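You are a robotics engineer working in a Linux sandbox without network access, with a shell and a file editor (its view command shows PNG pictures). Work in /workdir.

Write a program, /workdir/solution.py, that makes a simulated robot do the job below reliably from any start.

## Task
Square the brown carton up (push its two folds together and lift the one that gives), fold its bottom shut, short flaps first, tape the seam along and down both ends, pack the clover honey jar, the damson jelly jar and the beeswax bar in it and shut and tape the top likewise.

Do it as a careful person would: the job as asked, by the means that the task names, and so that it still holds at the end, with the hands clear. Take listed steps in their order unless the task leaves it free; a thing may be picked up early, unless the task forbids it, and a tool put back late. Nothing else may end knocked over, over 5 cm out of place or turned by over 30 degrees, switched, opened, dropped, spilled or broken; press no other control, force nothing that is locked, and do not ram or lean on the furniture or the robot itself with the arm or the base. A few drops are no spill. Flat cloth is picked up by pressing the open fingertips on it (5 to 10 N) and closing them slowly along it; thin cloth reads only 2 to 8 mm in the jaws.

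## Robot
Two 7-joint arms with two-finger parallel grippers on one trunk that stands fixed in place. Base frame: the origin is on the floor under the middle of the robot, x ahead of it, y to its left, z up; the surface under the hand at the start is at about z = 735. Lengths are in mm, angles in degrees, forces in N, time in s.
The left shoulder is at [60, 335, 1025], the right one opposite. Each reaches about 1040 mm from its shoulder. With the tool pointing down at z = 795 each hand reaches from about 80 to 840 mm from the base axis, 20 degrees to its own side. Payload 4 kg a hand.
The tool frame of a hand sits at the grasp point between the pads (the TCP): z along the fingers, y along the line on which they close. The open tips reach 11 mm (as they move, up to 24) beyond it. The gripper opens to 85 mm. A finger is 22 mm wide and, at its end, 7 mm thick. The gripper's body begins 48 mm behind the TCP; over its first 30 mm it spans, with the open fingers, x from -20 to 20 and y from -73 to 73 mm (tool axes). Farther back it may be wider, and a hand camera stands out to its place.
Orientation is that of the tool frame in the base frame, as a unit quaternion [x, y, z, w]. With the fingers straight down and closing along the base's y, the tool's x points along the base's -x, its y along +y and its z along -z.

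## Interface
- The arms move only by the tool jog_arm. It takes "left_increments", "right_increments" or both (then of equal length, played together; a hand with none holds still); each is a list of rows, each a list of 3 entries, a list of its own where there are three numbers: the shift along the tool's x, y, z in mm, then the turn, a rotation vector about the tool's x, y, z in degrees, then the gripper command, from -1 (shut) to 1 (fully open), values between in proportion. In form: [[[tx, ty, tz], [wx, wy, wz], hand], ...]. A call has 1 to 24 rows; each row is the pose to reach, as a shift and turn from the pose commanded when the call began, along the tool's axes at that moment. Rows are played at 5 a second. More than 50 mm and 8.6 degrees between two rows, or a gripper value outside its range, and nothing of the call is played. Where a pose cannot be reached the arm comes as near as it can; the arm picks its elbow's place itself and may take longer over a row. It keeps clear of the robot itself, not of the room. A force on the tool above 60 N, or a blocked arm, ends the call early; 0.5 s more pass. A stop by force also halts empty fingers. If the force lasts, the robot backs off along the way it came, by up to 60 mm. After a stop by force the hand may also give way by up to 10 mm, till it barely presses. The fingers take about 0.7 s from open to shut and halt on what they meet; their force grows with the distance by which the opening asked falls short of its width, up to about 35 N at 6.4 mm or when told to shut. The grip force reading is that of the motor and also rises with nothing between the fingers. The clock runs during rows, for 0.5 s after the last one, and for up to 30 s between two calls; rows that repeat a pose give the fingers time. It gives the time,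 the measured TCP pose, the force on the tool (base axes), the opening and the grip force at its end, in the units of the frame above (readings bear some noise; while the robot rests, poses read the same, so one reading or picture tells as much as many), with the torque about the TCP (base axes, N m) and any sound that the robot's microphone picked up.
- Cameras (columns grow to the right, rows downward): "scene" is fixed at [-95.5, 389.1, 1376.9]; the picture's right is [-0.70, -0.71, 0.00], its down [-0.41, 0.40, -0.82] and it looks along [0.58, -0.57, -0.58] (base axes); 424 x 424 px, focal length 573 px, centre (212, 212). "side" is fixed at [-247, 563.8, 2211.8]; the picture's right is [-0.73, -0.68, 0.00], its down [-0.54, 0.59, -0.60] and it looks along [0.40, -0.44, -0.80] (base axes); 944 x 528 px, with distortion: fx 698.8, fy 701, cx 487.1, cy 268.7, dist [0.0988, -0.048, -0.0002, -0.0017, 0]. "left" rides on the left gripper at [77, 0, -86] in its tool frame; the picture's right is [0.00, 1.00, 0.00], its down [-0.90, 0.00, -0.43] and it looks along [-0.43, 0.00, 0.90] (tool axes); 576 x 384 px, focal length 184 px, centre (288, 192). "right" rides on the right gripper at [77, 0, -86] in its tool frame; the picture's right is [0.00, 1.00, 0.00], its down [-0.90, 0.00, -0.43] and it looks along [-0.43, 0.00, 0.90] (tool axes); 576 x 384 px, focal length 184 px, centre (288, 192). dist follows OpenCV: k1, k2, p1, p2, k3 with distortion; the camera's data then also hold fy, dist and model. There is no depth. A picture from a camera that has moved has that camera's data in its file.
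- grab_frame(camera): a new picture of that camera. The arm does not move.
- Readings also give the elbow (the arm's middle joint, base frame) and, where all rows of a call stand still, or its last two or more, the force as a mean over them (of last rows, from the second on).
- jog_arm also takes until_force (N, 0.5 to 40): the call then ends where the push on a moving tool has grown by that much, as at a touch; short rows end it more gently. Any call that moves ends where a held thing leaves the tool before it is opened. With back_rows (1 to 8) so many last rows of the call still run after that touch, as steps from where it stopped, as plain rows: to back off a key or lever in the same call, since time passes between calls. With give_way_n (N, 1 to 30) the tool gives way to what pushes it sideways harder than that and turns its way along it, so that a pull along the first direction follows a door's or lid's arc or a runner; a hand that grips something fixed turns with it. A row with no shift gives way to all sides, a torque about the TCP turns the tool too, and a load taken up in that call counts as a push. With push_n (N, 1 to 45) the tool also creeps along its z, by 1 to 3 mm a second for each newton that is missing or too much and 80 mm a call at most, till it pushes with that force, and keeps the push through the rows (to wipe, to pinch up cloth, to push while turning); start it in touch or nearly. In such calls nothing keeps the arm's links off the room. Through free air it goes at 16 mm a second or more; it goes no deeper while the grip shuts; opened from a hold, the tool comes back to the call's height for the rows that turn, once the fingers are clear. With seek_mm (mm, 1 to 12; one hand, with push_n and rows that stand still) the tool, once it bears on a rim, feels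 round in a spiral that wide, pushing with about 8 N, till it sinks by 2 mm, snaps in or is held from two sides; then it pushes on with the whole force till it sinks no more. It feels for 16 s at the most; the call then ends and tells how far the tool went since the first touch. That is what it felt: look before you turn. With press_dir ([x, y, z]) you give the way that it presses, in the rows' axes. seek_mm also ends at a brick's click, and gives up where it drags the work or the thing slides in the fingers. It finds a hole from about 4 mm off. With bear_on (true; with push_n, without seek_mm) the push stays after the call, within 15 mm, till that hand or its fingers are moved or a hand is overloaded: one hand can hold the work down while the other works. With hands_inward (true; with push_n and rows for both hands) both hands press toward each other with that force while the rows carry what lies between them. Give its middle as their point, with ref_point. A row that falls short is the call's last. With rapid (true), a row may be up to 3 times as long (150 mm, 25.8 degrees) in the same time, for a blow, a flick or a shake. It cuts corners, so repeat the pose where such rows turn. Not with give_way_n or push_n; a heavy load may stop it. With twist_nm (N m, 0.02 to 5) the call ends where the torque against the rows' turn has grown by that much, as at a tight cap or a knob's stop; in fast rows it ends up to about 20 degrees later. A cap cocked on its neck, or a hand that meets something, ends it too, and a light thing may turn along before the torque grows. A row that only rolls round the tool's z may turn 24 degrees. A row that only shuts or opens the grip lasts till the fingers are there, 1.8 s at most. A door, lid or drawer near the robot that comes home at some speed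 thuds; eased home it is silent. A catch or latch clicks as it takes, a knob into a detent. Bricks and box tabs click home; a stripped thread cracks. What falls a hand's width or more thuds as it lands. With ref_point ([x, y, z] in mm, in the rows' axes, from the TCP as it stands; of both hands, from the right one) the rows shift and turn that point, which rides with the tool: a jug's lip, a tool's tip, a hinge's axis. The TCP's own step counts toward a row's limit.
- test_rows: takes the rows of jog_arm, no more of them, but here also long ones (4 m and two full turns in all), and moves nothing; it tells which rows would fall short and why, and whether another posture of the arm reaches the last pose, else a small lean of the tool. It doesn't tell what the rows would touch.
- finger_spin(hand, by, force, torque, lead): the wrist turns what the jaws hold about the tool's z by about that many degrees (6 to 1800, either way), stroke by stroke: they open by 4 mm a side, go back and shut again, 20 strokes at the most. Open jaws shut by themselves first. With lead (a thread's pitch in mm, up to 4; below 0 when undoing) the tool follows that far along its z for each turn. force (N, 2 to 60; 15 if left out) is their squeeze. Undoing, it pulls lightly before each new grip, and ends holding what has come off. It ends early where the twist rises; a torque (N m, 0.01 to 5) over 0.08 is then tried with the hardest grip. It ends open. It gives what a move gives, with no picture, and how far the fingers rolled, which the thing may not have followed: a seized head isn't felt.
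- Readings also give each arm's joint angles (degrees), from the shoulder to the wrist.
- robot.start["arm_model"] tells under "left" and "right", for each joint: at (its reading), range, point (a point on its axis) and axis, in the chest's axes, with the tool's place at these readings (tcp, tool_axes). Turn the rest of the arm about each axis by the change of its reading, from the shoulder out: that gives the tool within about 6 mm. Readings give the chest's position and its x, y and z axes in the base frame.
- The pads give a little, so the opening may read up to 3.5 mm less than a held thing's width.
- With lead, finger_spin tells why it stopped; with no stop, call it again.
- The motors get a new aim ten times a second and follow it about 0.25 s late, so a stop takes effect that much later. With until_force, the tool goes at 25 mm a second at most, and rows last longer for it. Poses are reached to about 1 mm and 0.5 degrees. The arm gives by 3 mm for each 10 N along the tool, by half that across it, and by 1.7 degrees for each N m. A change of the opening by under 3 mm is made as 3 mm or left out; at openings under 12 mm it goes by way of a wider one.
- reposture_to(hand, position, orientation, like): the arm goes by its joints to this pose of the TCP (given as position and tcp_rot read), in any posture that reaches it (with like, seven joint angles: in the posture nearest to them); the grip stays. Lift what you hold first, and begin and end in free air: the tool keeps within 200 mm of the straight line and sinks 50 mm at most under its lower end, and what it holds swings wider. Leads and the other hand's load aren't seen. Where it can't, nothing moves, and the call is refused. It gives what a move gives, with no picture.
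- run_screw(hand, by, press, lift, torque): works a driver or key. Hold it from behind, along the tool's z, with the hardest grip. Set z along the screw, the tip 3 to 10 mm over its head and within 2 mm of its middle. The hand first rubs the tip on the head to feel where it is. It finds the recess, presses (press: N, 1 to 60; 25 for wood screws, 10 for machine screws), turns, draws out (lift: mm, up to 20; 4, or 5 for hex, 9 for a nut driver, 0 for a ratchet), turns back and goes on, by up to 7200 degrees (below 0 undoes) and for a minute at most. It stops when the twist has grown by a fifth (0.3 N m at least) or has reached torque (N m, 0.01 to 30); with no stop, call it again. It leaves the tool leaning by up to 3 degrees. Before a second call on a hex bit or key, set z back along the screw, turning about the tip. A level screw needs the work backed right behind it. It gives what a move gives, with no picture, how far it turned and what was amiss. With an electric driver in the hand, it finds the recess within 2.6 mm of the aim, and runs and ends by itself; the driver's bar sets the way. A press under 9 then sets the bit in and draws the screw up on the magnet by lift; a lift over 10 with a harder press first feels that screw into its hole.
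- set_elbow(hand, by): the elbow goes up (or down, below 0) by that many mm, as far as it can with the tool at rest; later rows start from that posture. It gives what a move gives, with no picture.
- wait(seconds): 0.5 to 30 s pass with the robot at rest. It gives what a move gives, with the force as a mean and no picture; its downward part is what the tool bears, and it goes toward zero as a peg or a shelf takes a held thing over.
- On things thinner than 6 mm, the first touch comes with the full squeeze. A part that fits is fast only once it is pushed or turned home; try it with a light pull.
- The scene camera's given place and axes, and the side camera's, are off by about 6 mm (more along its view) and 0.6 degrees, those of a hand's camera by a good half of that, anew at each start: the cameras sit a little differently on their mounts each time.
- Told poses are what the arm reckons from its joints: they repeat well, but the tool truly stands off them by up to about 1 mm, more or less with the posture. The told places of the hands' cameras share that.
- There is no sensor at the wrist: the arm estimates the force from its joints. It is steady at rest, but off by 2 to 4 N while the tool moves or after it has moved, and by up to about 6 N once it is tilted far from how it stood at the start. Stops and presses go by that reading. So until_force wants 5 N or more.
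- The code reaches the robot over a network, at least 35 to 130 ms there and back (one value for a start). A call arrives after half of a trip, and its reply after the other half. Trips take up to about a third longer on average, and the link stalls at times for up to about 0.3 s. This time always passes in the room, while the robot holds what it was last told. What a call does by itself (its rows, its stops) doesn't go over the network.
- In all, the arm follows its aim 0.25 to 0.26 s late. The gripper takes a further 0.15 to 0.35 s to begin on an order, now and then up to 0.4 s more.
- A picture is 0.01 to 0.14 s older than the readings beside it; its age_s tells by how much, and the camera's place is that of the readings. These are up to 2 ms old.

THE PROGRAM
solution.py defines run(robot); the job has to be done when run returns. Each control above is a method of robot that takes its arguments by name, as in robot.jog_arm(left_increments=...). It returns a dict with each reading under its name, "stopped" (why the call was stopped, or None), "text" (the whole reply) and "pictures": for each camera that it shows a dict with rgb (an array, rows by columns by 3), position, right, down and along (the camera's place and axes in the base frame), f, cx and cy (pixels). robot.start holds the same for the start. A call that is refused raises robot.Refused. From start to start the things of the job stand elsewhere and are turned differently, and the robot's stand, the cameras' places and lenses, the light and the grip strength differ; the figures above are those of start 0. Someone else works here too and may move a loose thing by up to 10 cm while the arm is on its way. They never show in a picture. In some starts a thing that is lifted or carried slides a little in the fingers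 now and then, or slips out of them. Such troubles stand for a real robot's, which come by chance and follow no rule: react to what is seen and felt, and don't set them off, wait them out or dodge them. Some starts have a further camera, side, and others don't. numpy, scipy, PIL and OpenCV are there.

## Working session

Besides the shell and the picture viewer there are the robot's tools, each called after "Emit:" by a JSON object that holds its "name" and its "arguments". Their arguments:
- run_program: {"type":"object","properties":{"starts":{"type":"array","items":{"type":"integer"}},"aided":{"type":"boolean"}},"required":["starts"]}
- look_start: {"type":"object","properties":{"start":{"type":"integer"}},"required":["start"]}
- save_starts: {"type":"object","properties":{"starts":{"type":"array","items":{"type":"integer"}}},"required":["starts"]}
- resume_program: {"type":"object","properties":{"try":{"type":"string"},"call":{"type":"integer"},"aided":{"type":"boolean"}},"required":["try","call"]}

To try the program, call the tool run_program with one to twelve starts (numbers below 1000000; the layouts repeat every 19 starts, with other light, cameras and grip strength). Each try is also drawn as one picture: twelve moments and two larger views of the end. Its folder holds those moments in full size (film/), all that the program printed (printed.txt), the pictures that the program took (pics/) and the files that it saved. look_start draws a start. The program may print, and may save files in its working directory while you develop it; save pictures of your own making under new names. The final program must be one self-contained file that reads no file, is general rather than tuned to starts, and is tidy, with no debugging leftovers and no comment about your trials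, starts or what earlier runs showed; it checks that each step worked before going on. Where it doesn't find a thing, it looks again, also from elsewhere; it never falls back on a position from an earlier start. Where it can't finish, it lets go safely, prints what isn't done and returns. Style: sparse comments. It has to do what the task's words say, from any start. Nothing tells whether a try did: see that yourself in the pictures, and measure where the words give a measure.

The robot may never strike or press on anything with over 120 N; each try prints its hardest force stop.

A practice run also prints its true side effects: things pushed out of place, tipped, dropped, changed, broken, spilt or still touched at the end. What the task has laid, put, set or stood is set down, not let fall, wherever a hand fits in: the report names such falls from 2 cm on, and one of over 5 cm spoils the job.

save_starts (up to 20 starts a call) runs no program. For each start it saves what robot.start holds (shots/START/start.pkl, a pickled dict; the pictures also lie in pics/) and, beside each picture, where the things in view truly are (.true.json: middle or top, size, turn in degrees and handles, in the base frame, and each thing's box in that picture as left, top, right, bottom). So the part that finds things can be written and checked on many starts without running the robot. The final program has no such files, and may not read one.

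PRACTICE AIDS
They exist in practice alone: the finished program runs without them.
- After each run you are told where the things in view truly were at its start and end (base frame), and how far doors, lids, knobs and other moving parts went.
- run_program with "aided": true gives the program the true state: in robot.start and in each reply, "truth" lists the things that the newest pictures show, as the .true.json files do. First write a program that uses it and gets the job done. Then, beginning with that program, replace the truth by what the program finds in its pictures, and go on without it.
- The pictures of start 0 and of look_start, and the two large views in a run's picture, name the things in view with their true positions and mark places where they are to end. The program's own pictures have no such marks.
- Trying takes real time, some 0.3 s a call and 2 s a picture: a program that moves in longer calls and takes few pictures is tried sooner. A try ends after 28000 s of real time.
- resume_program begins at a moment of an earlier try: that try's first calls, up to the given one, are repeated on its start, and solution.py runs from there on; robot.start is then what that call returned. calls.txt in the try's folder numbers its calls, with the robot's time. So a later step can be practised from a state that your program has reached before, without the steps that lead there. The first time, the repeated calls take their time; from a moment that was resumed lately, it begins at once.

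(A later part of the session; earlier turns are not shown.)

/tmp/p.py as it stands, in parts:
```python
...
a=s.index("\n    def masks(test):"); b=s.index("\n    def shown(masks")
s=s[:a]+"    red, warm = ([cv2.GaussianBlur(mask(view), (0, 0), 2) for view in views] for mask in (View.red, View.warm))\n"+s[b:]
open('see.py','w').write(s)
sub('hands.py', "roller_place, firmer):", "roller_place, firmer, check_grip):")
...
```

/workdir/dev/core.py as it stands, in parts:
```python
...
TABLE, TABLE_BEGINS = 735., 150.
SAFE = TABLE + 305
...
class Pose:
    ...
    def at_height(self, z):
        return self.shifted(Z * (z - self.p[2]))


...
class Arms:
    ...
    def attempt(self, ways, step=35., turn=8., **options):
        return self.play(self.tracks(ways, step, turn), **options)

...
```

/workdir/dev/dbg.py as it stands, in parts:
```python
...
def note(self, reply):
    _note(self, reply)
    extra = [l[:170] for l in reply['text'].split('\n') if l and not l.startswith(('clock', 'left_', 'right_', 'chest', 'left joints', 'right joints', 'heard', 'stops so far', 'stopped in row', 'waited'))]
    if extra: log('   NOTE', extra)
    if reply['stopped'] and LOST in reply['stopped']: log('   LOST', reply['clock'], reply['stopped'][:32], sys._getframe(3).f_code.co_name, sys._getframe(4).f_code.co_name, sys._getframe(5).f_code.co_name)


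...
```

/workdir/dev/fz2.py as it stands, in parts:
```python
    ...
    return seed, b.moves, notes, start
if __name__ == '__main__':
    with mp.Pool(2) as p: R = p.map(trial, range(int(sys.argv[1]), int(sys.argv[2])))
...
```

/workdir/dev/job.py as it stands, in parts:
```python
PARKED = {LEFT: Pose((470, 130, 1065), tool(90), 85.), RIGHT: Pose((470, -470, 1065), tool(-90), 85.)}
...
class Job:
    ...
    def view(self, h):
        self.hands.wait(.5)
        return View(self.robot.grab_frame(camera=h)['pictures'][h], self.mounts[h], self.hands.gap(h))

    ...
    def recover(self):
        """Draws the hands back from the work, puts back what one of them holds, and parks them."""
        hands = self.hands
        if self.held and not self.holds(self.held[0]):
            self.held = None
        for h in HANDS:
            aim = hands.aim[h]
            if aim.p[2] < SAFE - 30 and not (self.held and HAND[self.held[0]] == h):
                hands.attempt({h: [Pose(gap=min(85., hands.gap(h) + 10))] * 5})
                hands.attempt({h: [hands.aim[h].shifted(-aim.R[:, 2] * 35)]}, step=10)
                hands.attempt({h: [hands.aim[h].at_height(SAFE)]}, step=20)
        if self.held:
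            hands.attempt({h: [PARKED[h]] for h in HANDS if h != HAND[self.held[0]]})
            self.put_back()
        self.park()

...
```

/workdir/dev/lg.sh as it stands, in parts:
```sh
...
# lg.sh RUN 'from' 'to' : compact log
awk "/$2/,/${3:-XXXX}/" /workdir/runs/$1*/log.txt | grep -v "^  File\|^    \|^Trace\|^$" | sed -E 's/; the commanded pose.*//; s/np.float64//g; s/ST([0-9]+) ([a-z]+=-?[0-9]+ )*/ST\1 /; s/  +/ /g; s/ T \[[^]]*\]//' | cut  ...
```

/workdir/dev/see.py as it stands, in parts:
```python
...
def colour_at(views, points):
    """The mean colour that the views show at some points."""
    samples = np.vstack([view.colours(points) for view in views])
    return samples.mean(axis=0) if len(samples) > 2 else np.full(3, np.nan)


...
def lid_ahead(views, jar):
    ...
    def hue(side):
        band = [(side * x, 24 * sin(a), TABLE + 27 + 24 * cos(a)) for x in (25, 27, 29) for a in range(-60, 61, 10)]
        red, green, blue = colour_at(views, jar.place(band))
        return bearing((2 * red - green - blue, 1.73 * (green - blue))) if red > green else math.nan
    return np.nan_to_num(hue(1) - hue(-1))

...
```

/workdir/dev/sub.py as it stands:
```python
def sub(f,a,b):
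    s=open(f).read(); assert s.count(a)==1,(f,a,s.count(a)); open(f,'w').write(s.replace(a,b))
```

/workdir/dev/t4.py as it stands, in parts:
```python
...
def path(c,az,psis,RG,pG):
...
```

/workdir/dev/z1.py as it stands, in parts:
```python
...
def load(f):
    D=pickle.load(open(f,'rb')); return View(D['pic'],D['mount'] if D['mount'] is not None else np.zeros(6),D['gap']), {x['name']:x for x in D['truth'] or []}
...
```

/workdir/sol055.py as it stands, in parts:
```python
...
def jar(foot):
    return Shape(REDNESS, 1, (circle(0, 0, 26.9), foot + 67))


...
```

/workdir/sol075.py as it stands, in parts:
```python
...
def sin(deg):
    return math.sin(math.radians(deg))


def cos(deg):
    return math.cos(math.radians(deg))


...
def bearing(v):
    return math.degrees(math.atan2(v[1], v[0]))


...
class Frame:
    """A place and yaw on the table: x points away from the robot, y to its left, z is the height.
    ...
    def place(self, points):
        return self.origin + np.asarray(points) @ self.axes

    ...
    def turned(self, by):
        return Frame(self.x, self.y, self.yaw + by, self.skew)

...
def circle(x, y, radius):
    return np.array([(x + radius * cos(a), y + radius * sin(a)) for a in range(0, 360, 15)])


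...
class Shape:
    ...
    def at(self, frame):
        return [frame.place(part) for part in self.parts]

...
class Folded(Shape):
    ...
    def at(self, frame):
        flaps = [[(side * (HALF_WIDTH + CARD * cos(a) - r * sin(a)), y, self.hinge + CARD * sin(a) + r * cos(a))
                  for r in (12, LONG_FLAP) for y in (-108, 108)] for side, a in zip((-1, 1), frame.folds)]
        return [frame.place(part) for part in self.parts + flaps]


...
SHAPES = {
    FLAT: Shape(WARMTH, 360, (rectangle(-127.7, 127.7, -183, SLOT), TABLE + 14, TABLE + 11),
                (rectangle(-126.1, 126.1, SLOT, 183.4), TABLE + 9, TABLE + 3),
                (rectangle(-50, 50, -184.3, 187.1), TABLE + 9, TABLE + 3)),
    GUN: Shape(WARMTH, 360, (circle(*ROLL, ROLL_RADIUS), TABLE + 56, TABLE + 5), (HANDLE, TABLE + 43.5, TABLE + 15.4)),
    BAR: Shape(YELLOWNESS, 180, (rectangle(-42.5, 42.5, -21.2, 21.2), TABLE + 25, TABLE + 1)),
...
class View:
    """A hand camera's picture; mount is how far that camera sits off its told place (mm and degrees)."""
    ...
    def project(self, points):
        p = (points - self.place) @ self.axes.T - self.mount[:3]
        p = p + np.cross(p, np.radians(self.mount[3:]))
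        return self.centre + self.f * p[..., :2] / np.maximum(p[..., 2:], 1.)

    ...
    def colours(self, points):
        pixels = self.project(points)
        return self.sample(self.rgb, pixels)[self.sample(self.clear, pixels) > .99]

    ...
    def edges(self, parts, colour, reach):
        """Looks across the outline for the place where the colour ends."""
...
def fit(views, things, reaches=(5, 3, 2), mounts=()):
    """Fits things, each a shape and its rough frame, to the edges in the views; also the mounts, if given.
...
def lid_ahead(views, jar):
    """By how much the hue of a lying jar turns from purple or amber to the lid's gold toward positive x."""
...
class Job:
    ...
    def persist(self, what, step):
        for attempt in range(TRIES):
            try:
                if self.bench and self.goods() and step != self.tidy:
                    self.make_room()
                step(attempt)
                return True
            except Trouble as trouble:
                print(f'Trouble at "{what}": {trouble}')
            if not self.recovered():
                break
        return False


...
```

```bash
cd /workdir; sed -n 84,186p runs/077_start15/log.txt | grep -E "ST|find|fallen" | sed -E 's/ST([0-9]+) ([a-z]+=-?[0-9]+ )*/ST\1 /' | sed -E 's/\| (box|brown|red|beeswax|damson)[^|]*//g' | cut -c1-160; cat dev/crop.py
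```

```text
   find beeswax bar 420.1 336.6 -32.1 sk -0.0 fits 1.00 seen 1.00
   find damson jelly jar 445.1 206.6 -0.5 sk -0.0 fits 1.00 seen 1.00
   find clover honey jar None
   ST18 | clover [509, 126, 762] 161 90 
   ST19 | clover [509, 126, 762] 161 90 
   ST20 | clover [509, 126, 762] 161 90 
   ST21 | clover [509, 126, 762] 161 90 
   ST22 | clover [509, 126, 762] 161 90 
   ST23 | clover [509, 126, 762] 161 90 
   find clover honey jar None
   find clover honey jar None
   find fallen jar 509.2 127.7 70.6 sk 0.0 fits 0.99 seen 1.00
[fallen (509.1919358207003, 127.65849573378553, 70.58730650906287, np.float64(0.9908256880733946))] t=160.2 n=105
   ST24 | clover [509, 126, 762] 161 90 
   find beeswax bar 420.0 336.3 -31.8 sk -0.0 fits 1.00 seen 1.00
   find damson jelly jar 444.7 206.1 -0.3 sk 0.0 fits 1.00 seen 1.00
   find fallen jar 507.9 125.2 250.5 sk -0.0 fits 0.74 seen 1.00
   ST25 | clover [509, 126, 762] 161 90 
[again fallen jar 1.7 0.82 1.00] t=169.4 n=112
   ST26 | clover [506, 117, 762] -180 90 
   find beeswax bar 420.1 336.4 -32.3 sk -0.0 fits 1.00 seen 1.00
   find damson jelly jar 445.1 206.4 -0.5 sk -0.0 fits 1.00 seen 1.00
   find fallen jar 506.1 115.8 89.6 sk 0.0 fits 0.88 seen 1.00
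   ST27 | clover [506, 117, 762] -180 90 
    found = find_loose([view], name, last, 130) or self.search_table(name)
    self.stand_jar_up(name, fallen)
<run_path>.Trouble: there is no room to grip the fallen jar
   ST28 | clover [506, 117, 762] -180 90 
   find beeswax bar 420.0 336.5 -31.7 sk -0.0 fits 1.00 seen 0.95
   find damson jelly jar 445.2 206.7 -0.5 sk -0.0 fits 1.00 seen 1.00
   find clover honey jar None
   ST29 | clover [506, 117, 762] -180 90 
   ST30 | clover [506, 117, 762] -180 90 
   ST31 | clover [506, 117, 762] -180 90 
   ST32 | clover [506, 117, 762] -180 90 
   ST33 | clover [506, 117, 762] -180 90 
   ST34 | clover [506, 117, 762] -180 90 
   find clover honey jar None
   find clover honey jar None
   find fallen jar None
   find fallen jar 505.7 118.7 89.5 sk -0.0 fits 0.87 seen 0.44
[fallen (505.69280892238135, 118.73575769434383, 89.47349650909796, np.float64(0.8669950738916257))] t=214.1 n=144
   ST35 | clover [506, 117, 762] -180 90 
   find beeswax bar None
   find damson jelly jar 444.7 204.8 -0.0 sk 0.0 fits 0.98 seen 1.00
   find fallen jar 505.4 113.2 269.5 sk 0.0 fits 0.83 seen 1.00
   ST36 | clover [506, 117, 762] -180 90 
[again fallen jar 2.3 0.88 1.00] t=225.8 n=151
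   ST37 | clover [503, 116, 762] -180 90 
   find beeswax bar 419.9 336.4 -31.9 sk -0.0 fits 1.00 seen 1.00
   find damson jelly jar 444.9 206.8 -0.5 sk -0.0 fits 1.00 seen 1.00
   find fallen jar 501.9 114.0 268.7 sk 0.0 fits 0.79 seen 1.00
   ST38 | clover [503, 116, 762] -180 90 
[again fallen jar 2.9 0.87 1.00] t=254.1 n=165
import sys,glob,cv2,numpy as np
run=glob.glob(f'/workdir/runs/{sys.argv[1]}*')[0]; cols=int(sys.argv[2]); k=float(sys.argv[3]); ims=[]
for a in sys.argv[4:]:
    n,*b=a.split(':'); im=cv2.imread(glob.glob(f'{run}/d{int(n):03d}_*.png')[0])
    x0,x1,y0,y1=map(int,b[0].split(',')) if b else (140,436,0,230)
    im=cv2.resize(im[y0:y1,x0:x1],None,fx=k,fy=k,interpolation=cv2.INTER_CUBIC); cv2.putText(im,n,(4,16),0,.55,(0,255,255),2); ims.append(im)
H,W=max(i.shape[0] for i in ims),max(i.shape[1] for i in ims)
ims=[np.pad(i,((0,H-i.shape[0]),(0,W-i.shape[1]),(0,0))) for i in ims]
while len(ims)%cols: ims.append(ims[0]*0)
cv2.imwrite('/workdir/v/a.png',np.vstack([np.hstack(ims[k:k+cols]) for k in range(0,len(ims),cols)]))
```

```bash
cd /workdir; grep -n -E "NOTE|trouble|Trouble" runs/077_start5/log.txt | cut -c1-260 | head -30
```

```text
128:   NOTE ['left hand out of reach, approached as far as the arm can: row 1 (row 1: joint 4 at its end (1 is at the shoulder); short by 19.0 mm and 0.0 degrees)']
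129:   NOTE ['left hand out of reach, approached as far as the arm can: row 1 (row 1: joint 4 at its end (1 is at the shoulder); short by 21.0 mm and 0.0 degrees)']
130:[trouble] t=243.2 n=150
148:    raise Trouble(stopped)
149:<run_path>.Trouble: the left hand is out of reach
151:   NOTE ['left hand out of reach, approached as far as the arm can: row 2 (row 2: joint 4 at its end (1 is at the shoulder); short by 8.0 mm and 0.0 degrees)']
152:   NOTE ['left hand out of reach, approached as far as the arm can: row 1 (row 1: joint 4 at its end (1 is at the shoulder); short by 7.0 mm and 0.0 degrees)']
153:   NOTE ['left hand out of reach, approached as far as the arm can: row 1 (row 1: joint 4 at its end (1 is at the shoulder); short by 22.0 mm and 0.0 degrees)']
154:[trouble] t=248.0 n=155
172:    raise Trouble(stopped)
173:<run_path>.Trouble: the left hand is out of reach
175:   NOTE ['left hand out of reach, approached as far as the arm can: row 1 (row 1: joint 4 at its end (1 is at the shoulder); short by 4.0 mm and 0.0 degrees)']
176:   NOTE ['left hand out of reach, approached as far as the arm can: row 1 (row 1: joint 4 at its end (1 is at the shoulder); short by 12.0 mm and 0.0 degrees)']
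177:   NOTE ['left hand out of reach, approached as far as the arm can: row 1 (row 1: joint 4 at its end (1 is at the shoulder); short by 19.0 mm and 0.0 degrees)']
178:[trouble] t=252.4 n=160
196:    raise Trouble(stopped)
197:<run_path>.Trouble: the left hand is out of reach
199:   NOTE ['left hand out of reach, approached as far as the arm can: row 2 (row 2: joint 4, 6 at its end (1 is at the shoulder); short by 36.0 mm and 2.0 degrees)']
200:[trouble] t=259.4 n=163
217:    raise Trouble(stopped)
218:<run_path>.Trouble: the left hand is out of reach
220:   NOTE ['left hand out of reach, approached as far as the arm can: row 3 (row 3: joint 4, 6 at its end (1 is at the shoulder); short by 10.0 mm and 1.0 degrees)']
221:   NOTE ['left hand out of reach, approached as far as the arm can: row 2 (row 2: joint 4, 5, 6 at its end (1 is at the shoulder); short by 11.0 mm and 2.0 degrees)']
222:   NOTE ['left hand out of reach, approached as far as the arm can: row 1 (row 1: joint 4, 5, 6 at its end (1 is at the shoulder); short by 12.0 mm and 2.0 degrees)']
223:[trouble] t=278.9 n=168
235:    raise Trouble(stopped)
236:<run_path>.Trouble: the left hand is out of reach
254:    raise Trouble(stopped)
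255:<run_path>.Trouble: the left hand is out of reach
```

```bash
cd /workdir; python dev/crop.py 077_start15 4 4 24:238,338,80,180 25:218,358,60,200 26:238,338,80,180 27:238,338,80,180 35:238,338,80,180 36:218,358,60,200 37:238,338,80,180 38:218,358,60,200; python - <<'E'
import cv2
im=cv2.imread('/workdir/v/a.png'); print(im.shape)
cv2.imwrite('/workdir/v/a.png',cv2.resize(im,None,fx=.7,fy=.7,interpolation=cv2.INTER_AREA))
E
```

```text
(1120, 2240, 3)
```

View /workdir/v/a.png

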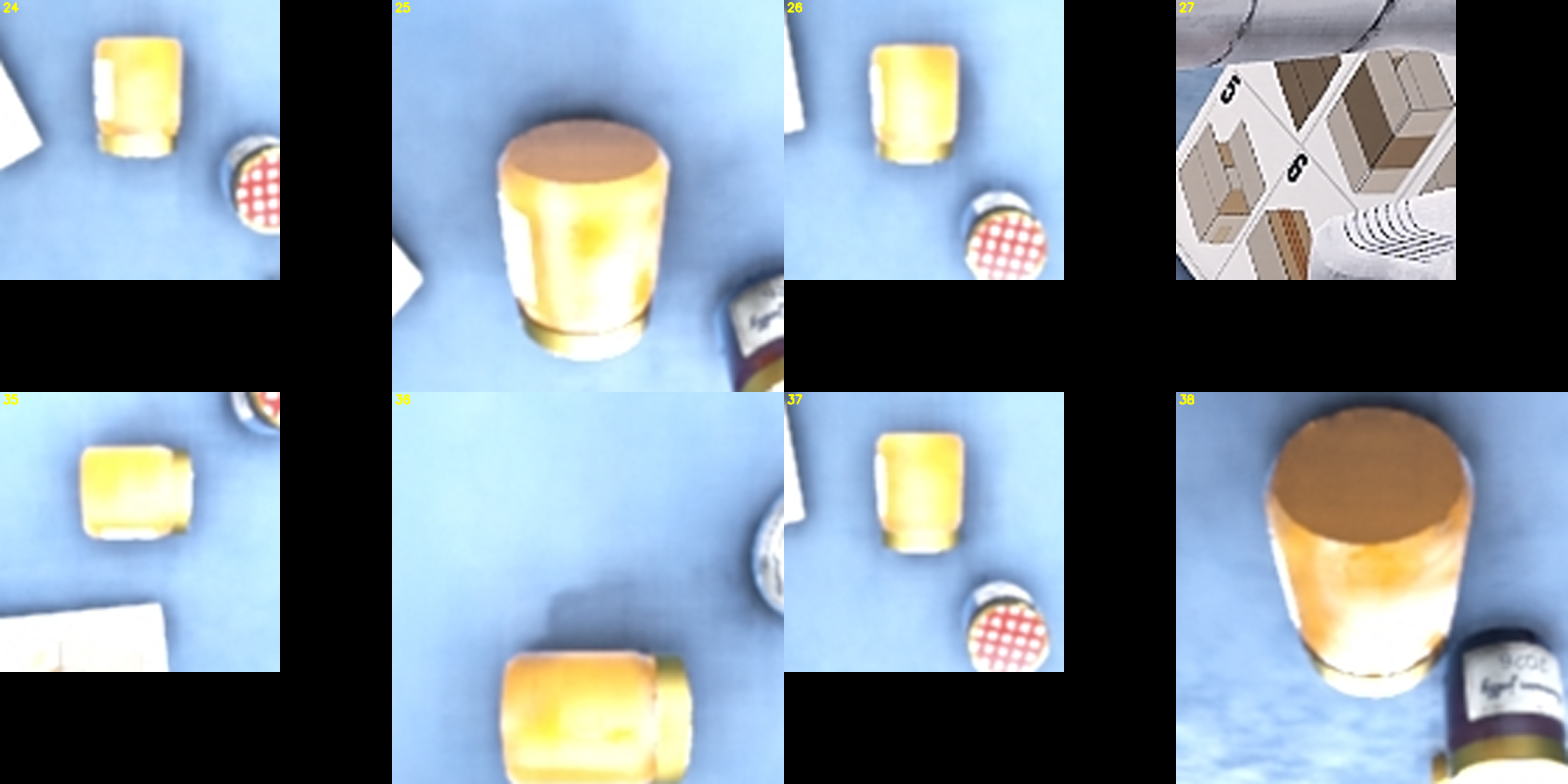

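```bash
cd /workdir; grep -l "left the tool" runs/0[5-7]*/printed.txt | wc -l; for f in $(grep -l "left the tool" runs/05[4-9]*/printed.txt runs/06[5-7]*/printed.txt runs/07[1-6]*/printed.txt); do echo "$(basename $(dirname $f)): $(grep 'left the tool' $f | sed -E 's/Trouble at //; s/stopped in //; s/: the held.*//' | tr '\n' ';')"; done; head -5 runs/076_start214/calls.txt | cut -c1-200; ls runs/076_start214
```

```text
35
054_start0: "pack the beeswax bar": row 6 (left hand);
055_start16: "make room": row 11 (left hand);
055_start18: "tape the bottom": row 9 (right hand);
056_start18: "tape the bottom": row 10 (right hand);
057_start16: "pack the beeswax bar": row 9 (left hand);
057_start18: "tape the top": row 5 (right hand);
057_start26: "tape the bottom": row 5 (right hand);
058_start27: "tape the top": row 11 (right hand);
058_start30: "tape the bottom": row 9 (right hand);"tape the top": row 6 (right hand);
058_start33: "tape the bottom": row 17 (right hand);
058_start34: "pack the beeswax bar": row 5 (left hand);"pack the beeswax bar": row 4 (left hand);
065_start39: "pack the clover honey jar": row 5 (left hand);
065_start40: "tape the top": row 7 (right hand);
065_start43: "tape the top": row 18 (right hand);
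065_start50: "tape the bottom": row 1 (right hand);"pack the beeswax bar": row 4 (left hand);"pack the beeswax bar": row 9 (left hand);
067_start54: "make room": row 11 (left hand);"tape the bottom": row 10 (right hand);
067_start56: "tape the bottom": row 4 (right hand);"pack the damson jelly jar": row 5 (left hand);
067_start59: "pack the beeswax bar": row 5 (left hand);"tape the top": row 9 (right hand);
067_start60: "pack the clover honey jar": row 7 (left hand);
067_start61: "pack the damson jelly jar": row 5 (left hand);
071_start60: "pack the clover honey jar": row 7 (left hand);
072_start104: "tape the bottom": row 8 (right hand);"pack the damson jelly jar": row 5 (left hand);"tape the top": row 5 (right hand);
072_start105: "pack the beeswax bar": row 5 (left hand);
072_start109: "tape the bottom": row 17 (right hand);"pack the clover honey jar": row 5 (left hand);"pack the beeswax bar": row 5 (left hand);
073_start124: "pack the clover honey jar": row 4 (left hand);
073_start128: "tape the top": row 10 (right hand);
075_start205: "pack the beeswax bar": row 9 (left hand);
075_start211: "tape the bottom": row 9 (right hand);
076_start214: "pack the clover honey jar": row 4 (left hand);
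076_start221: "tape the bottom": row 7 (right hand);
1 1.0 s jog_arm
2 3.9 s jog_arm
3 4.9 s reposture_to
4 5.6 s reposture_to
5 8.4 s jog_arm
calls.txt
film
film.png
pics
printed.txt
solution.py
```

```bash
cd /workdir; for r in 054_start0 055_start16 057_start16 058_start34 065_start39 065_start50 067_start54 067_start56 067_start59 067_start60 067_start61 073_start124; do echo "== $r"; awk '/^\[trouble\]/{getline a; getline b; getline c; pos=a; st=c; code=""} /hands\.(go|rise|shift)\(/{code=$0} /Trouble: stopped.*left hand.*left the tool/{print pos; print "    " code; print "    " st}' runs/$r/log.txt | sed -E 's/ lag.*//; s/ST([0-9]+) ([a-z]+=-?[0-9]+ )*/ST\1 /; s/\| (brown|red)[^|]*//g; s/  +/ /g' | cut -c1-190; done
```

```text
== 054_start0
 l [540.2 82.8 988.1]
 hands.go(LEFT, Pose((min(pose.p[0], box.x), max(pose.p[1], 130), high.p[2])), high, step=25)
 ST49 | box [ 436.5 -210. 787. ] 22.9 | clover [407, -144, 775] 85 0 | damson [466, -279, 775] 99 0 | beeswax [575, 68, 747] 130 0 
== 055_start16
 l [440.2 -16.3 846.8]
 hands.go(h, at(0, lift), step=8)
 ST12 | clover [420, 175, 768] 59 0 | damson [532, 102, 768] 0 0 | beeswax [439, -16, 747] -23 0 
== 057_start16
 l [539.9 235. 987.9]
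 hands.rise(high.p[2], [LEFT], step=25)
 ST55 | box [ 443.5 -206. 787. ] 22.9 | clover [417, -141, 775] 67 0 | damson [473, -274, 775] 8 0 | beeswax [539, 236, 747] -24 0 
== 058_start34
 l [380.4 251. 987.6]
 hands.go(LEFT, Pose(box(0, 260, high.p[2])), high, step=25)
 ST53 | box [ 444.5 -205.5 787. ] 23.5 | clover [413, -135, 775] 101 0 | damson [475, -279, 775] -3 0 | beeswax [390, 286, 747] -32 0 
 l [420.1 295.3 782.4]
 hands.go(h, at(.5, lift), at(1, lift), step=14, turn=4)
 ST57 | box [ 444.5 -205.5 787. ] 23.5 | clover [413, -135, 775] 101 0 | damson [475, -279, 775] -3 0 | beeswax [402, 290, 747] -32 0 
== 065_start39
 l [454.4 95.6 901.2]
 hands.rise(high.p[2], [LEFT], step=25)
 ST40 | box [ 445.5 -205.5 787. ] 22.8 | clover [452, 93, 768] -22 0 | damson [458, 269, 768] 63 0 | beeswax [298, 303, 747] 15 0 
== 065_start50
 l [518.6 132.6 853.2]
 hands.rise(high.p[2], [LEFT], step=25)
 ST55 | box [ 444.5 -206. 787. ] 22.9 | clover [414, -134, 775] 177 0 | damson [475, -277, 775] -62 0 | beeswax [519, 133, 747] 82 0 
 l [517.8 132.1 987.5]
 hands.rise(high.p[2], [LEFT], step=25)
 ST60 | box [ 444.5 -206. 787. ] 22.9 | clover [414, -134, 775] 177 0 | damson [475, -277, 775] -62 0 | beeswax [520, 133, 747] 80 0 
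== 067_start54
 l [440.4 -16. 844.9]
 hands.go(h, at(0, lift), step=8)
 ST16 | box [ 433.5 -299. 741. ] -35.9 | clover [420, 176, 768] 61 0 | damson [532, 102, 768] 0 0 | beeswax [441, -13, 747] -24 0 
== 067_start56
 l [612.3 240.2 900.7]
 hands.rise(high.p[2], [LEFT], step=25)
 ST63 | box [ 445. -205. 787.] 23.1 | clover [414, -133, 775] 22 0 | damson [609, 223, 768] -121 0 | beeswax [619, 115, 747] 172 0 
== 067_start59
 l [599.9 134.5 888.2]
 hands.rise(high.p[2], [LEFT], step=25)
 ST55 | box [ 410.5 -205. 787. ] 22.9 | clover [382, -136, 775] 19 0 | damson [441, -277, 775] 66 0 | beeswax [599, 134, 747] 35 0 
== 067_start60
 l [380.3 236.1 953. ]
 hands.rise(high.p[2], [LEFT], step=25)
 ST45 | box [ 445.5 -205. 787. ] 22.9 | clover [315, 256, 762] -107 90 | damson [464, 112, 768] -32 0 | beeswax [622, 114, 747] 107 0 
== 067_start61
 l [540.1 114.5 905.8]
 hands.rise(high.p[2], [LEFT], step=25)
 ST53 | box [ 445. -205. 787.] 22.7 | clover [415, -132, 775] -44 0 | damson [549, 92, 768] -85 0 | beeswax [400, 155, 747] 131 0 
== 073_start124
 l [507.8 118.3 889.5]
 hands.rise(high.p[2], [LEFT], step=25)
 ST69 | box [ 445.5 -205. 787. ] 22.9 | clover [509, 116, 768] 167 0 | damson [600, 216, 768] 174 0 | beeswax [296, 110, 747] 72 0 
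```

```bash
cd /workdir/dev; cat > lid1.py <<'E'
import glob, pickle, sys, numpy as np
sys.path.insert(0, '/workdir')
import importlib.util
spec = importlib.util.spec_from_file_location('S', '/workdir/sol075.py'); S = importlib.util.module_from_spec(spec); spec.loader.exec_module(S)
from multiprocessing import Pool
def one(path):
    D = pickle.load(open(path, 'rb'))
    out = []
    if D.get('mount') is None or not D.get('truth'): return out
    for t in D['truth']:
        if t['name'].endswith('jar') and abs((t.get('tilt') or 0) - 90) < 3 and abs(t['centre'][2] - 762) < 2 and D['aim'][0][2] > 1020:
            v = S.View(D['pic'], np.array(D['mount']), D['gap'])
            true = S.Frame(t['centre'][0], t['centre'][1], t['yaw'] - 90)
            px = v.project(true(0, 0, 762))
            if not (60 < px[0] < 516 and 30 < px[1] < 215): continue
            sh = S.SHAPES[S.FALLEN]
            ways = [S.fit([v], [(sh, true.turned(by))], (4, 2))[0] for by in (0, 180)]
            if ways[0].seen < .9: continue
            rms = []
            for w in ways:
                e = v.edges(sh.at(w), sh.colour, 2)
                off = ((v.project(e.weights @ np.vstack(sh.at(w))) - e.pixels) * e.normals).sum(axis=1)
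                rms.append((np.minimum(abs(off), 1.5).sum() + 1.5 * (e.seen - len(off))) / e.seen)
            out.append((path, t['name'][:6], px, [w.fits for w in ways], [float(S.lid_ahead([v], w)) for w in ways], rms, [(w.x, w.y, w.yaw) for w in ways]))
    return out
if __name__ == '__main__':
    paths = sorted(p for k in ('067_start60', '068', '069', '070', '077') for p in glob.glob(f'/workdir/runs/{k}*/d*_left.pkl'))
    with Pool(8) as P: R = sum(P.map(one, paths, 8), [])
    pickle.dump(R, open('/tmp/lid.pkl', 'wb'))
    print(len(R))
    for name in ('clover', 'damson'):
        Q = [r for r in R if r[1] == name]
        f = np.array([r[3] for r in Q]); h = np.array([r[4] for r in Q]); m = np.array([r[5] for r in Q])
        cur = f + np.minimum(h, 8) / 30
        print(name, len(Q), 'current wrong', (cur[:, 0] <= cur[:, 1]).sum(), 'fits wrong', (f[:, 0] <= f[:, 1]).sum(), 'hue wrong', (h[:, 0] <= h[:, 1]).sum(), 'rms wrong', (m[:, 0] >= m[:, 1]).sum())
        print('  dfits', np.percentile(f[:, 0] - f[:, 1], [0, 5, 25, 50, 95]).round(2), 'drms', np.percentile(m[:, 1] - m[:, 0], [0, 5, 25, 50, 95]).round(2), 'hue', np.percentile(h[:, 0], [0, 5, 25, 50, 95]).round(1), np.percentile(h[:, 1], [0, 5, 25, 50, 95, 100]).round(1))
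E
nproc; time python lid1.py
```

```text
2
504
clover 263 current wrong 116 fits wrong 186 hue wrong 117 rms wrong 117
  dfits [-0.2  -0.05 -0.    0.    0.06] drms [-0.23 -0.19 -0.05  0.01  0.17] hue [-16.2 -14.  -11.1   6.8  15. ] [-16.7 -14.1 -11.5  -6.8  14.7  18. ]
damson 241 current wrong 98 fits wrong 145 hue wrong 98 rms wrong 112
  dfits [-0.18 -0.09 -0.02  0.    0.08] drms [-0.16 -0.11 -0.06  0.01  0.1 ] hue [-162.6 -129.3  -94.5  111.3  142. ] [-161.3 -144.6 -130.2 -111.4  129.8  160.2]
real	0m12.706s
user	0m21.971s
sys	0m1.094s
```

```bash
cd /workdir/dev; cat > lid2.py <<'E'
import pickle, numpy as np, collections, os
R = pickle.load(open('/tmp/lid.pkl', 'rb'))
G = collections.defaultdict(list)
for r in R:
    D = pickle.load(open(r[0], 'rb')); t = [t for t in D['truth'] if t['name'].startswith(r[1])][0]
    G[(os.path.dirname(r[0]), r[1], tuple(t['centre']), t['yaw'])].append(r)
L = []
for k, g in G.items():
    s = sum(np.sign(r[4][0] - r[4][1]) * min(abs(r[4][0] - r[4][1]), 20) + 100 * (r[5][1] - r[5][0]) for r in g)
    i = 0 if s > 0 else 1
    for r in g: L.append((r[0], r[1], r[2], (r[3][i], r[3][1 - i]), (r[4][i], r[4][1 - i]), (r[5][i], r[5][1 - i]), r[6][i]))
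pickle.dump(L, open('/tmp/lidL.pkl', 'wb'))
print(len(G), 'groups')
for name in ('clover', 'damson'):
    Q = [r for r in L if r[1] == name]
    f, h, m = (np.array([r[k] for r in Q]) for k in (3, 4, 5))
    cur = f + np.minimum(h, 8) / 30
    print(name, len(Q), 'current wrong', (cur[:, 0] <= cur[:, 1]).sum(), 'fits wrong', (f[:, 0] < f[:, 1]).sum(), 'hue wrong', (h[:, 0] <= h[:, 1]).sum(), 'rms wrong', (m[:, 0] >= m[:, 1]).sum())
    print('  drms', np.percentile(m[:, 1] - m[:, 0], [0, 5, 25, 50, 95]).round(2), 'hue', np.percentile(h[:, 0], [0, 5, 25, 50, 95]).round(1))
    for r, c in zip(Q, cur):
        if c[0] <= c[1] or r[4][0] < 4: print('   ', r[0][14:], r[2].round(), np.round(r[3], 2), np.round(r[4], 1), np.round(r[5], 2))
E
python lid2.py
```

```text
142 groups
clover 263 current wrong 5 fits wrong 62 hue wrong 6 rms wrong 24
  drms [-0.09 -0.01  0.03  0.06  0.2 ] hue [-3.5  4.  10.  11.8 15.7]
    069_start15/d026_left.pkl [282. 126.] [0.83 0.88] [ 3.  -3.3] [0.73 0.72]
    069_start15/d027_left.pkl [285. 196.] [1. 1.] [ 0.  -8.3] [0.35 0.45]
    069_start15/d033_left.pkl [287. 114.] [0.75 0.69] [-2.3  2.4] [0.75 0.74]
    077_start15/d017_left.pkl [283. 121.] [0.8 0.8] [-3.1  3. ] [0.77 0.79]
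    077_start15/d020_left.pkl [269. 141.] [1.   0.89] [ 3.9 -4.5] [0.5  0.61]
    077_start15/d022_left.pkl [290. 148.] [0.97 0.73] [ 3.4 -3.9] [0.68 0.74]
    077_start15/d024_left.pkl [287. 114.] [0.85 0.74] [-1.4  1.6] [0.74 0.75]
    077_start15/d026_left.pkl [284. 117.] [0.88 0.71] [ 2.1 -2.4] [0.78 0.75]
    077_start15/d028_left.pkl [288. 116.] [0.85 0.79] [ 1.3 -1.4] [0.69 0.71]
    077_start15/d031_left.pkl [271. 136.] [1.   0.98] [ 2.3 -2.4] [0.48 0.52]
    077_start15/d033_left.pkl [295. 151.] [0.89 0.78] [-3.4  3.5] [0.72 0.79]
    077_start15/d035_left.pkl [287. 116.] [0.9 0.8] [-3.5  3.5] [0.75 0.76]
    077_start15/d037_left.pkl [286. 115.] [0.82 0.76] [-1.2  1.2] [0.67 0.72]
damson 241 current wrong 0 fits wrong 23 hue wrong 0 rms wrong 42
  drms [-0.15 -0.04  0.02  0.05  0.12] hue [ 82.7  87.3 105.1 122.5 146.1]
```

```bash
cd /workdir/dev; cat > lid3.py <<'E'
import pickle, numpy as np, math, importlib.util
spec = importlib.util.spec_from_file_location('S', '/workdir/sol075.py'); S = importlib.util.module_from_spec(spec); spec.loader.exec_module(S)
L = pickle.load(open('/tmp/lidL.pkl', 'rb'))
V = []
for r in L:
    D = pickle.load(open(r[0], 'rb')); V.append(S.View(D['pic'], np.array(D['mount']), D['gap']))
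def lid(views, jar, mode, amax, xs):
    def hue(side):
        band = [(side * x, 24 * S.sin(a), 762 + 24 * S.cos(a)) for x in xs for a in range(-amax, amax + 1, 10)]
        s = np.vstack([v.colours(jar.place(band)) for v in views])
        if len(s) < 3: return math.nan
        if mode == 'mean': c = s.mean(0)
        elif mode == 'w': c = np.average(s, axis=0, weights=np.where(s[:, 0] > 250, .02, 1) * (1e-3 + (s[:, 0] > s[:, 2] + 15)))
        elif mode == 'w2': c = np.average(s, axis=0, weights=np.clip(256 - s[:, 0], 0, 30))
        red, green, blue = c
        return S.bearing((2 * red - green - blue, 1.73 * (green - blue))) if red > green else math.nan
    return np.nan_to_num(hue(1) - hue(-1))
for mode, amax, xs in [('mean', 60, (25, 27, 29)), ('w', 60, (25, 27, 29)), ('w', 70, (25, 27, 29)), ('w', 80, (25, 27, 29)), ('w2', 60, (25, 27, 29)), ('w2', 70, (25, 27, 29)), ('w', 70, (23, 25, 27, 29)), ('w', 70, (21, 23, 25, 27))]:
    h = np.array([lid([v], S.Frame(*r[6]), mode, amax, xs) for v, r in zip(V, L)])
    b = np.array(['start15' in r[0] and r[1] == 'clover' for r in L]); c = np.array([r[1] == 'clover' for r in L])
    print(mode, amax, xs, 'bright', np.sort(h[b]).round(0), '| clover', np.sort(h[c & ~b])[:6].round(1), '| damson', np.sort(h[~c])[:4].round(0))
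E
python lid3.py
```

```text
mean 60 (25, 27, 29) bright [-4. -3. -3. -2. -1. -1.  0.  1.  2.  2.  3.  3.  4.  4.  4.  5.  6.  7.] | clover [6.3 6.6 6.8 6.9 7.  7.3] | damson [83. 85. 86. 86.]
w 60 (25, 27, 29) bright [-9. -8. -7. -7. -7. -3. -3. -2.  0.  0.  1.  7.  7. 10. 10. 11. 11. 16.] | clover [5.2 6.6 6.8 6.8 6.9 6.9] | damson [74. 76. 76. 77.]
w 70 (25, 27, 29) bright [-9. -8. -7. -7. -3. -3.  1.  2.  3.  6.  8.  8.  9. 11. 12. 12. 14. 16.] | clover [5.7 6.6 6.6 6.8 6.8 7.1] | damson [72. 74. 75. 75.]
w 80 (25, 27, 29) bright [-10.  -8.  -7.  -6.  -1.   2.   2.   4.   4.   8.   9.   9.  10.  11.
  12.  13.  13.  16.] | clover [6.1 6.7 6.7 6.7 6.8 6.8] | damson [71. 74. 75. 75.]
w2 60 (25, 27, 29) bright [-8. -8. -7. -7. -4. -3. -1. -1. -0. -0.  0.  0.  2.  4.  5.  6.  8.  9.] | clover [4.8 6.2 6.4 6.4 6.7 7. ] | damson [82. 84. 85. 85.]
w2 70 (25, 27, 29) bright [-9. -7. -7. -7. -3. -2. -1. -0.  0.  0.  1.  4.  5.  7.  8.  8.  9. 11.] | clover [5.4 6.  6.4 6.4 6.4 6.7] | damson [82. 85. 85. 85.]
w 70 (23, 25, 27, 29) bright [-11.  -8.  -8.  -6.  -4.  -4.  -0.  -0.   2.   3.   6.   6.   7.   8.
   9.  11.  11.  14.] | clover [5.  5.  5.  5.2 5.3 5.4] | damson [71. 73. 73. 74.]
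w 70 (21, 23, 25, 27) bright [-13.  -9.  -8.  -8.  -7.  -6.  -6.  -5.  -5.  -3.  -0.   2.   2.   4.
   4.   6.   7.  11.] | clover [1.7 1.8 2.3 2.5 2.6 2.9] | damson [66. 69. 72. 72.]
```

```bash
cd /workdir/dev; cat > lid4.py <<'E'
exec(open('lid3.py').read().split('for mode')[0])
import cv2
ims = []
for v, r in zip(V, L):
    if 'start15' in r[0] and r[1] == 'clover':
        f = S.Frame(*r[6]); p = v.project(f(0, 0, 762)); q = v.project(f(27, 0, 785))
        x0, y0 = int(p[0]) - 32, int(p[1]) - 32
        im = cv2.resize(np.uint8(v.rgb[y0:y0 + 64, x0:x0 + 64, ::-1]), None, fx=4, fy=4, interpolation=cv2.INTER_CUBIC)
        cv2.circle(im, (int((q[0] - x0 + .5) * 4), int((q[1] - y0 + .5) * 4)), 3, (0, 0, 255), -1)
        cv2.putText(im, r[0][14:17] + r[0][-13:-9] + f" {lid([v], f, 'mean', 60, (25,27,29)):.0f} {lid([v], f, 'w', 70, (25,27,29)):.0f}", (3, 14), 0, .5, (0, 0, 0), 1)
        ims.append(im)
cv2.imwrite('/workdir/v/a.png', np.vstack([np.hstack(ims[k:k + 6]) for k in (0, 6, 12)]))
E
python lid4.py
```

```text
(no output)
```

View /workdir/v/a.png

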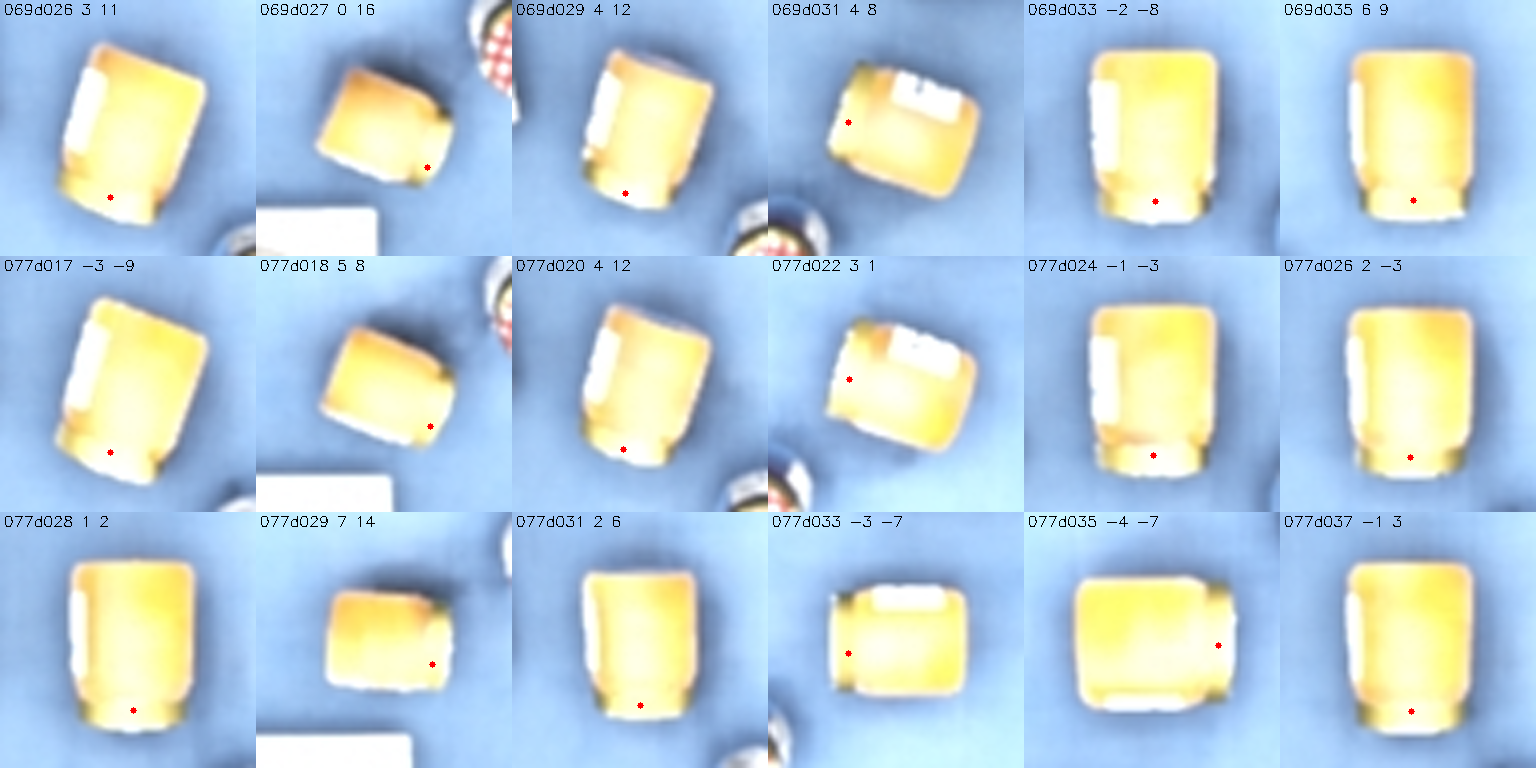

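```bash
cd /workdir/dev; cat > lid5.py <<'E'
exec(open('lid3.py').read().split('def lid')[0])
def lid(views, jar, clip, amber, amax, xs, pct):
    def hue(side):
        band = [(side * x, 24 * S.sin(a), 762 + 24 * S.cos(a)) for x in xs for a in range(-amax, amax + 1, 10)]
        red, green, blue = np.vstack([v.colours(jar.place(band)) for v in views]).T
        hues = np.where(red > clip, amber, np.degrees(np.arctan2(1.73 * (green - blue), 2 * red - green - blue)))[red > green]
        return (np.mean(hues) if pct is None else np.percentile(hues, pct)) if len(hues) > 2 else math.nan
    return np.nan_to_num(hue(1) - hue(-1))
b = np.array(['start15' in r[0] and r[1] == 'clover' for r in L]); c = np.array([r[1] == 'clover' for r in L])
for o in [(245, 35, 60, (25, 27, 29), None), (245, 35, 80, (25, 27, 29), None), (240, 35, 80, (23, 25, 27), None), (245, 35, 80, (23, 25, 27), None), (245, 35, 70, (23, 25, 27), None), (245, 38, 70, (22, 24, 26, 28), None), (245, 35, 80, (23, 25, 27), 85), (245, 35, 70, (23, 25, 27), 85)]:
    h = np.array([lid([v], S.Frame(*r[6]), *o) for v, r in zip(V, L)])
    print(o, 'bright', np.sort(h[b]).round(1)[:9], '| clover', np.sort(h[c & ~b])[:6].round(1), '| damson', np.sort(h[~c])[:4].round(0))
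E
python lid5.py
```

```text
(245, 35, 60, (25, 27, 29), None) bright [0.  3.  3.3 4.6 4.9 6.1 6.1 6.4 7.1] | clover [3.  3.1 3.2 3.4 3.5 3.6] | damson [45. 61. 64. 74.]
(245, 35, 80, (25, 27, 29), None) bright [3.4 5.  6.  6.8 7.1 7.2 8.7 8.9 9.4] | clover [-4.5  3.3  3.5  3.7  3.9  4.2] | damson [57. 72. 77. 82.]
(240, 35, 80, (23, 25, 27), None) bright [2.1 2.3 3.5 3.8 4.9 5.  5.5 5.8 6.3] | clover [-7.1 -0.2  1.4  1.5  1.8  2. ] | damson [45. 68. 69. 72.]
(245, 35, 80, (23, 25, 27), None) bright [2.3 2.5 4.1 4.9 5.1 5.3 6.6 6.7 7.3] | clover [-6.6  1.7  2.   2.1  2.2  2.6] | damson [48. 68. 74. 76.]
(245, 35, 70, (23, 25, 27), None) bright [1.5 2.5 3.8 4.5 4.5 5.1 5.8 5.9 6.3] | clover [-4.5  2.1  2.2  2.3  2.5  2.8] | damson [44. 62. 71. 71.]
(245, 38, 70, (22, 24, 26, 28), None) bright [1.1 1.9 2.8 2.9 3.  3.4 4.  4.1 4.1] | clover [-0.4  2.5  3.   3.1  3.4  3.5] | damson [47. 62. 67. 69.]
(245, 35, 80, (23, 25, 27), 85) bright [ 7.   9.6  9.9 10.8 12.  13.3 13.4 13.8 14.6] | clover [5.  5.6 5.7 5.7 5.7 5.7] | damson [13. 14. 16. 16.]
(245, 35, 70, (23, 25, 27), 85) bright [ 1.5  9.6 10.1 11.5 11.8 13.3 13.4 13.8 14.5] | clover [5.2 5.4 5.7 5.8 5.9 5.9] | damson [11. 13. 15. 15.]
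```

```bash
cd /workdir/dev; python - <<'E'
from sub import sub
sub('see.py', '''        band = [(side * x, 24 * sin(a), TABLE + 27 + 24 * cos(a)) for x in (25, 27, 29) for a in range(-60, 61, 10)]
        red, green, blue = colour_at(views, jar.place(band))
        return bearing((2 * red - green - blue, 1.73 * (green - blue))) if red > green else math.nan
''', '''        band = [(side * x, 24 * sin(a), TABLE + 27 + 24 * cos(a)) for x in (23, 25, 27) for a in range(-80, 81, 10)]
        red, green, blue = np.vstack([view.colours(jar.place(band)) for view in views]).T
        hues = np.degrees(np.arctan2(1.73 * (green - blue), 2 * red - green - blue))
        # Amber turns yellow where it is overexposed.
        hues = np.where(red > 245, 35, hues)[red > green]
        return np.percentile(hues, 85) if len(hues) > 10 else math.nan
''')
sub('job.py', '''                hands.attempt({h: [hands.aim[h].at_height(SAFE)]}, step=20)
''', '''                if OUT_OF_REACH in (hands.attempt({h: [hands.aim[h].at_height(SAFE)]}, step=20) or ''):
                    hands.attempt({h: [PARKED[h]]}, step=20)
''')
E
grep -n "out of reach\|^LOST" core.py job.py hands.py; cat sub.py; cat final.py
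```

```text
core.py:19:LOST = 'left the tool'
core.py:228:                if h + ' hand out of reach' in self.reading['text'] and off > 8:
core.py:230:                    return f'the {h} hand is out of reach'
def sub(f,a,b):
    s=open(f).read(); assert s.count(a)==1,(f,a,s.count(a)); open(f,'w').write(s.replace(a,b))
import re, ast
src = ''.join(open(f'/workdir/dev/{f}.py').read() for f in ('core', 'see', 'plan', 'hands', 'job'))
src = src.replace("""        def show(tag, picture=False):
            self.dbg(f'{tag} roller {roller()}', picture, [RIGHT])

""", '')
lines = [l for l in src.split('\n') if not re.match(r'\s*((self\.|hands\.|self\.hands\.)dbg\(|show\(|steps = steps\[FIRST)', l)]
src = '\n'.join(lines)
assert 'dbg' not in src and 'FIRST' not in src
ast.parse(src)
open('/workdir/solution.py', 'w').write(src.rstrip('\n') + '\n')
```

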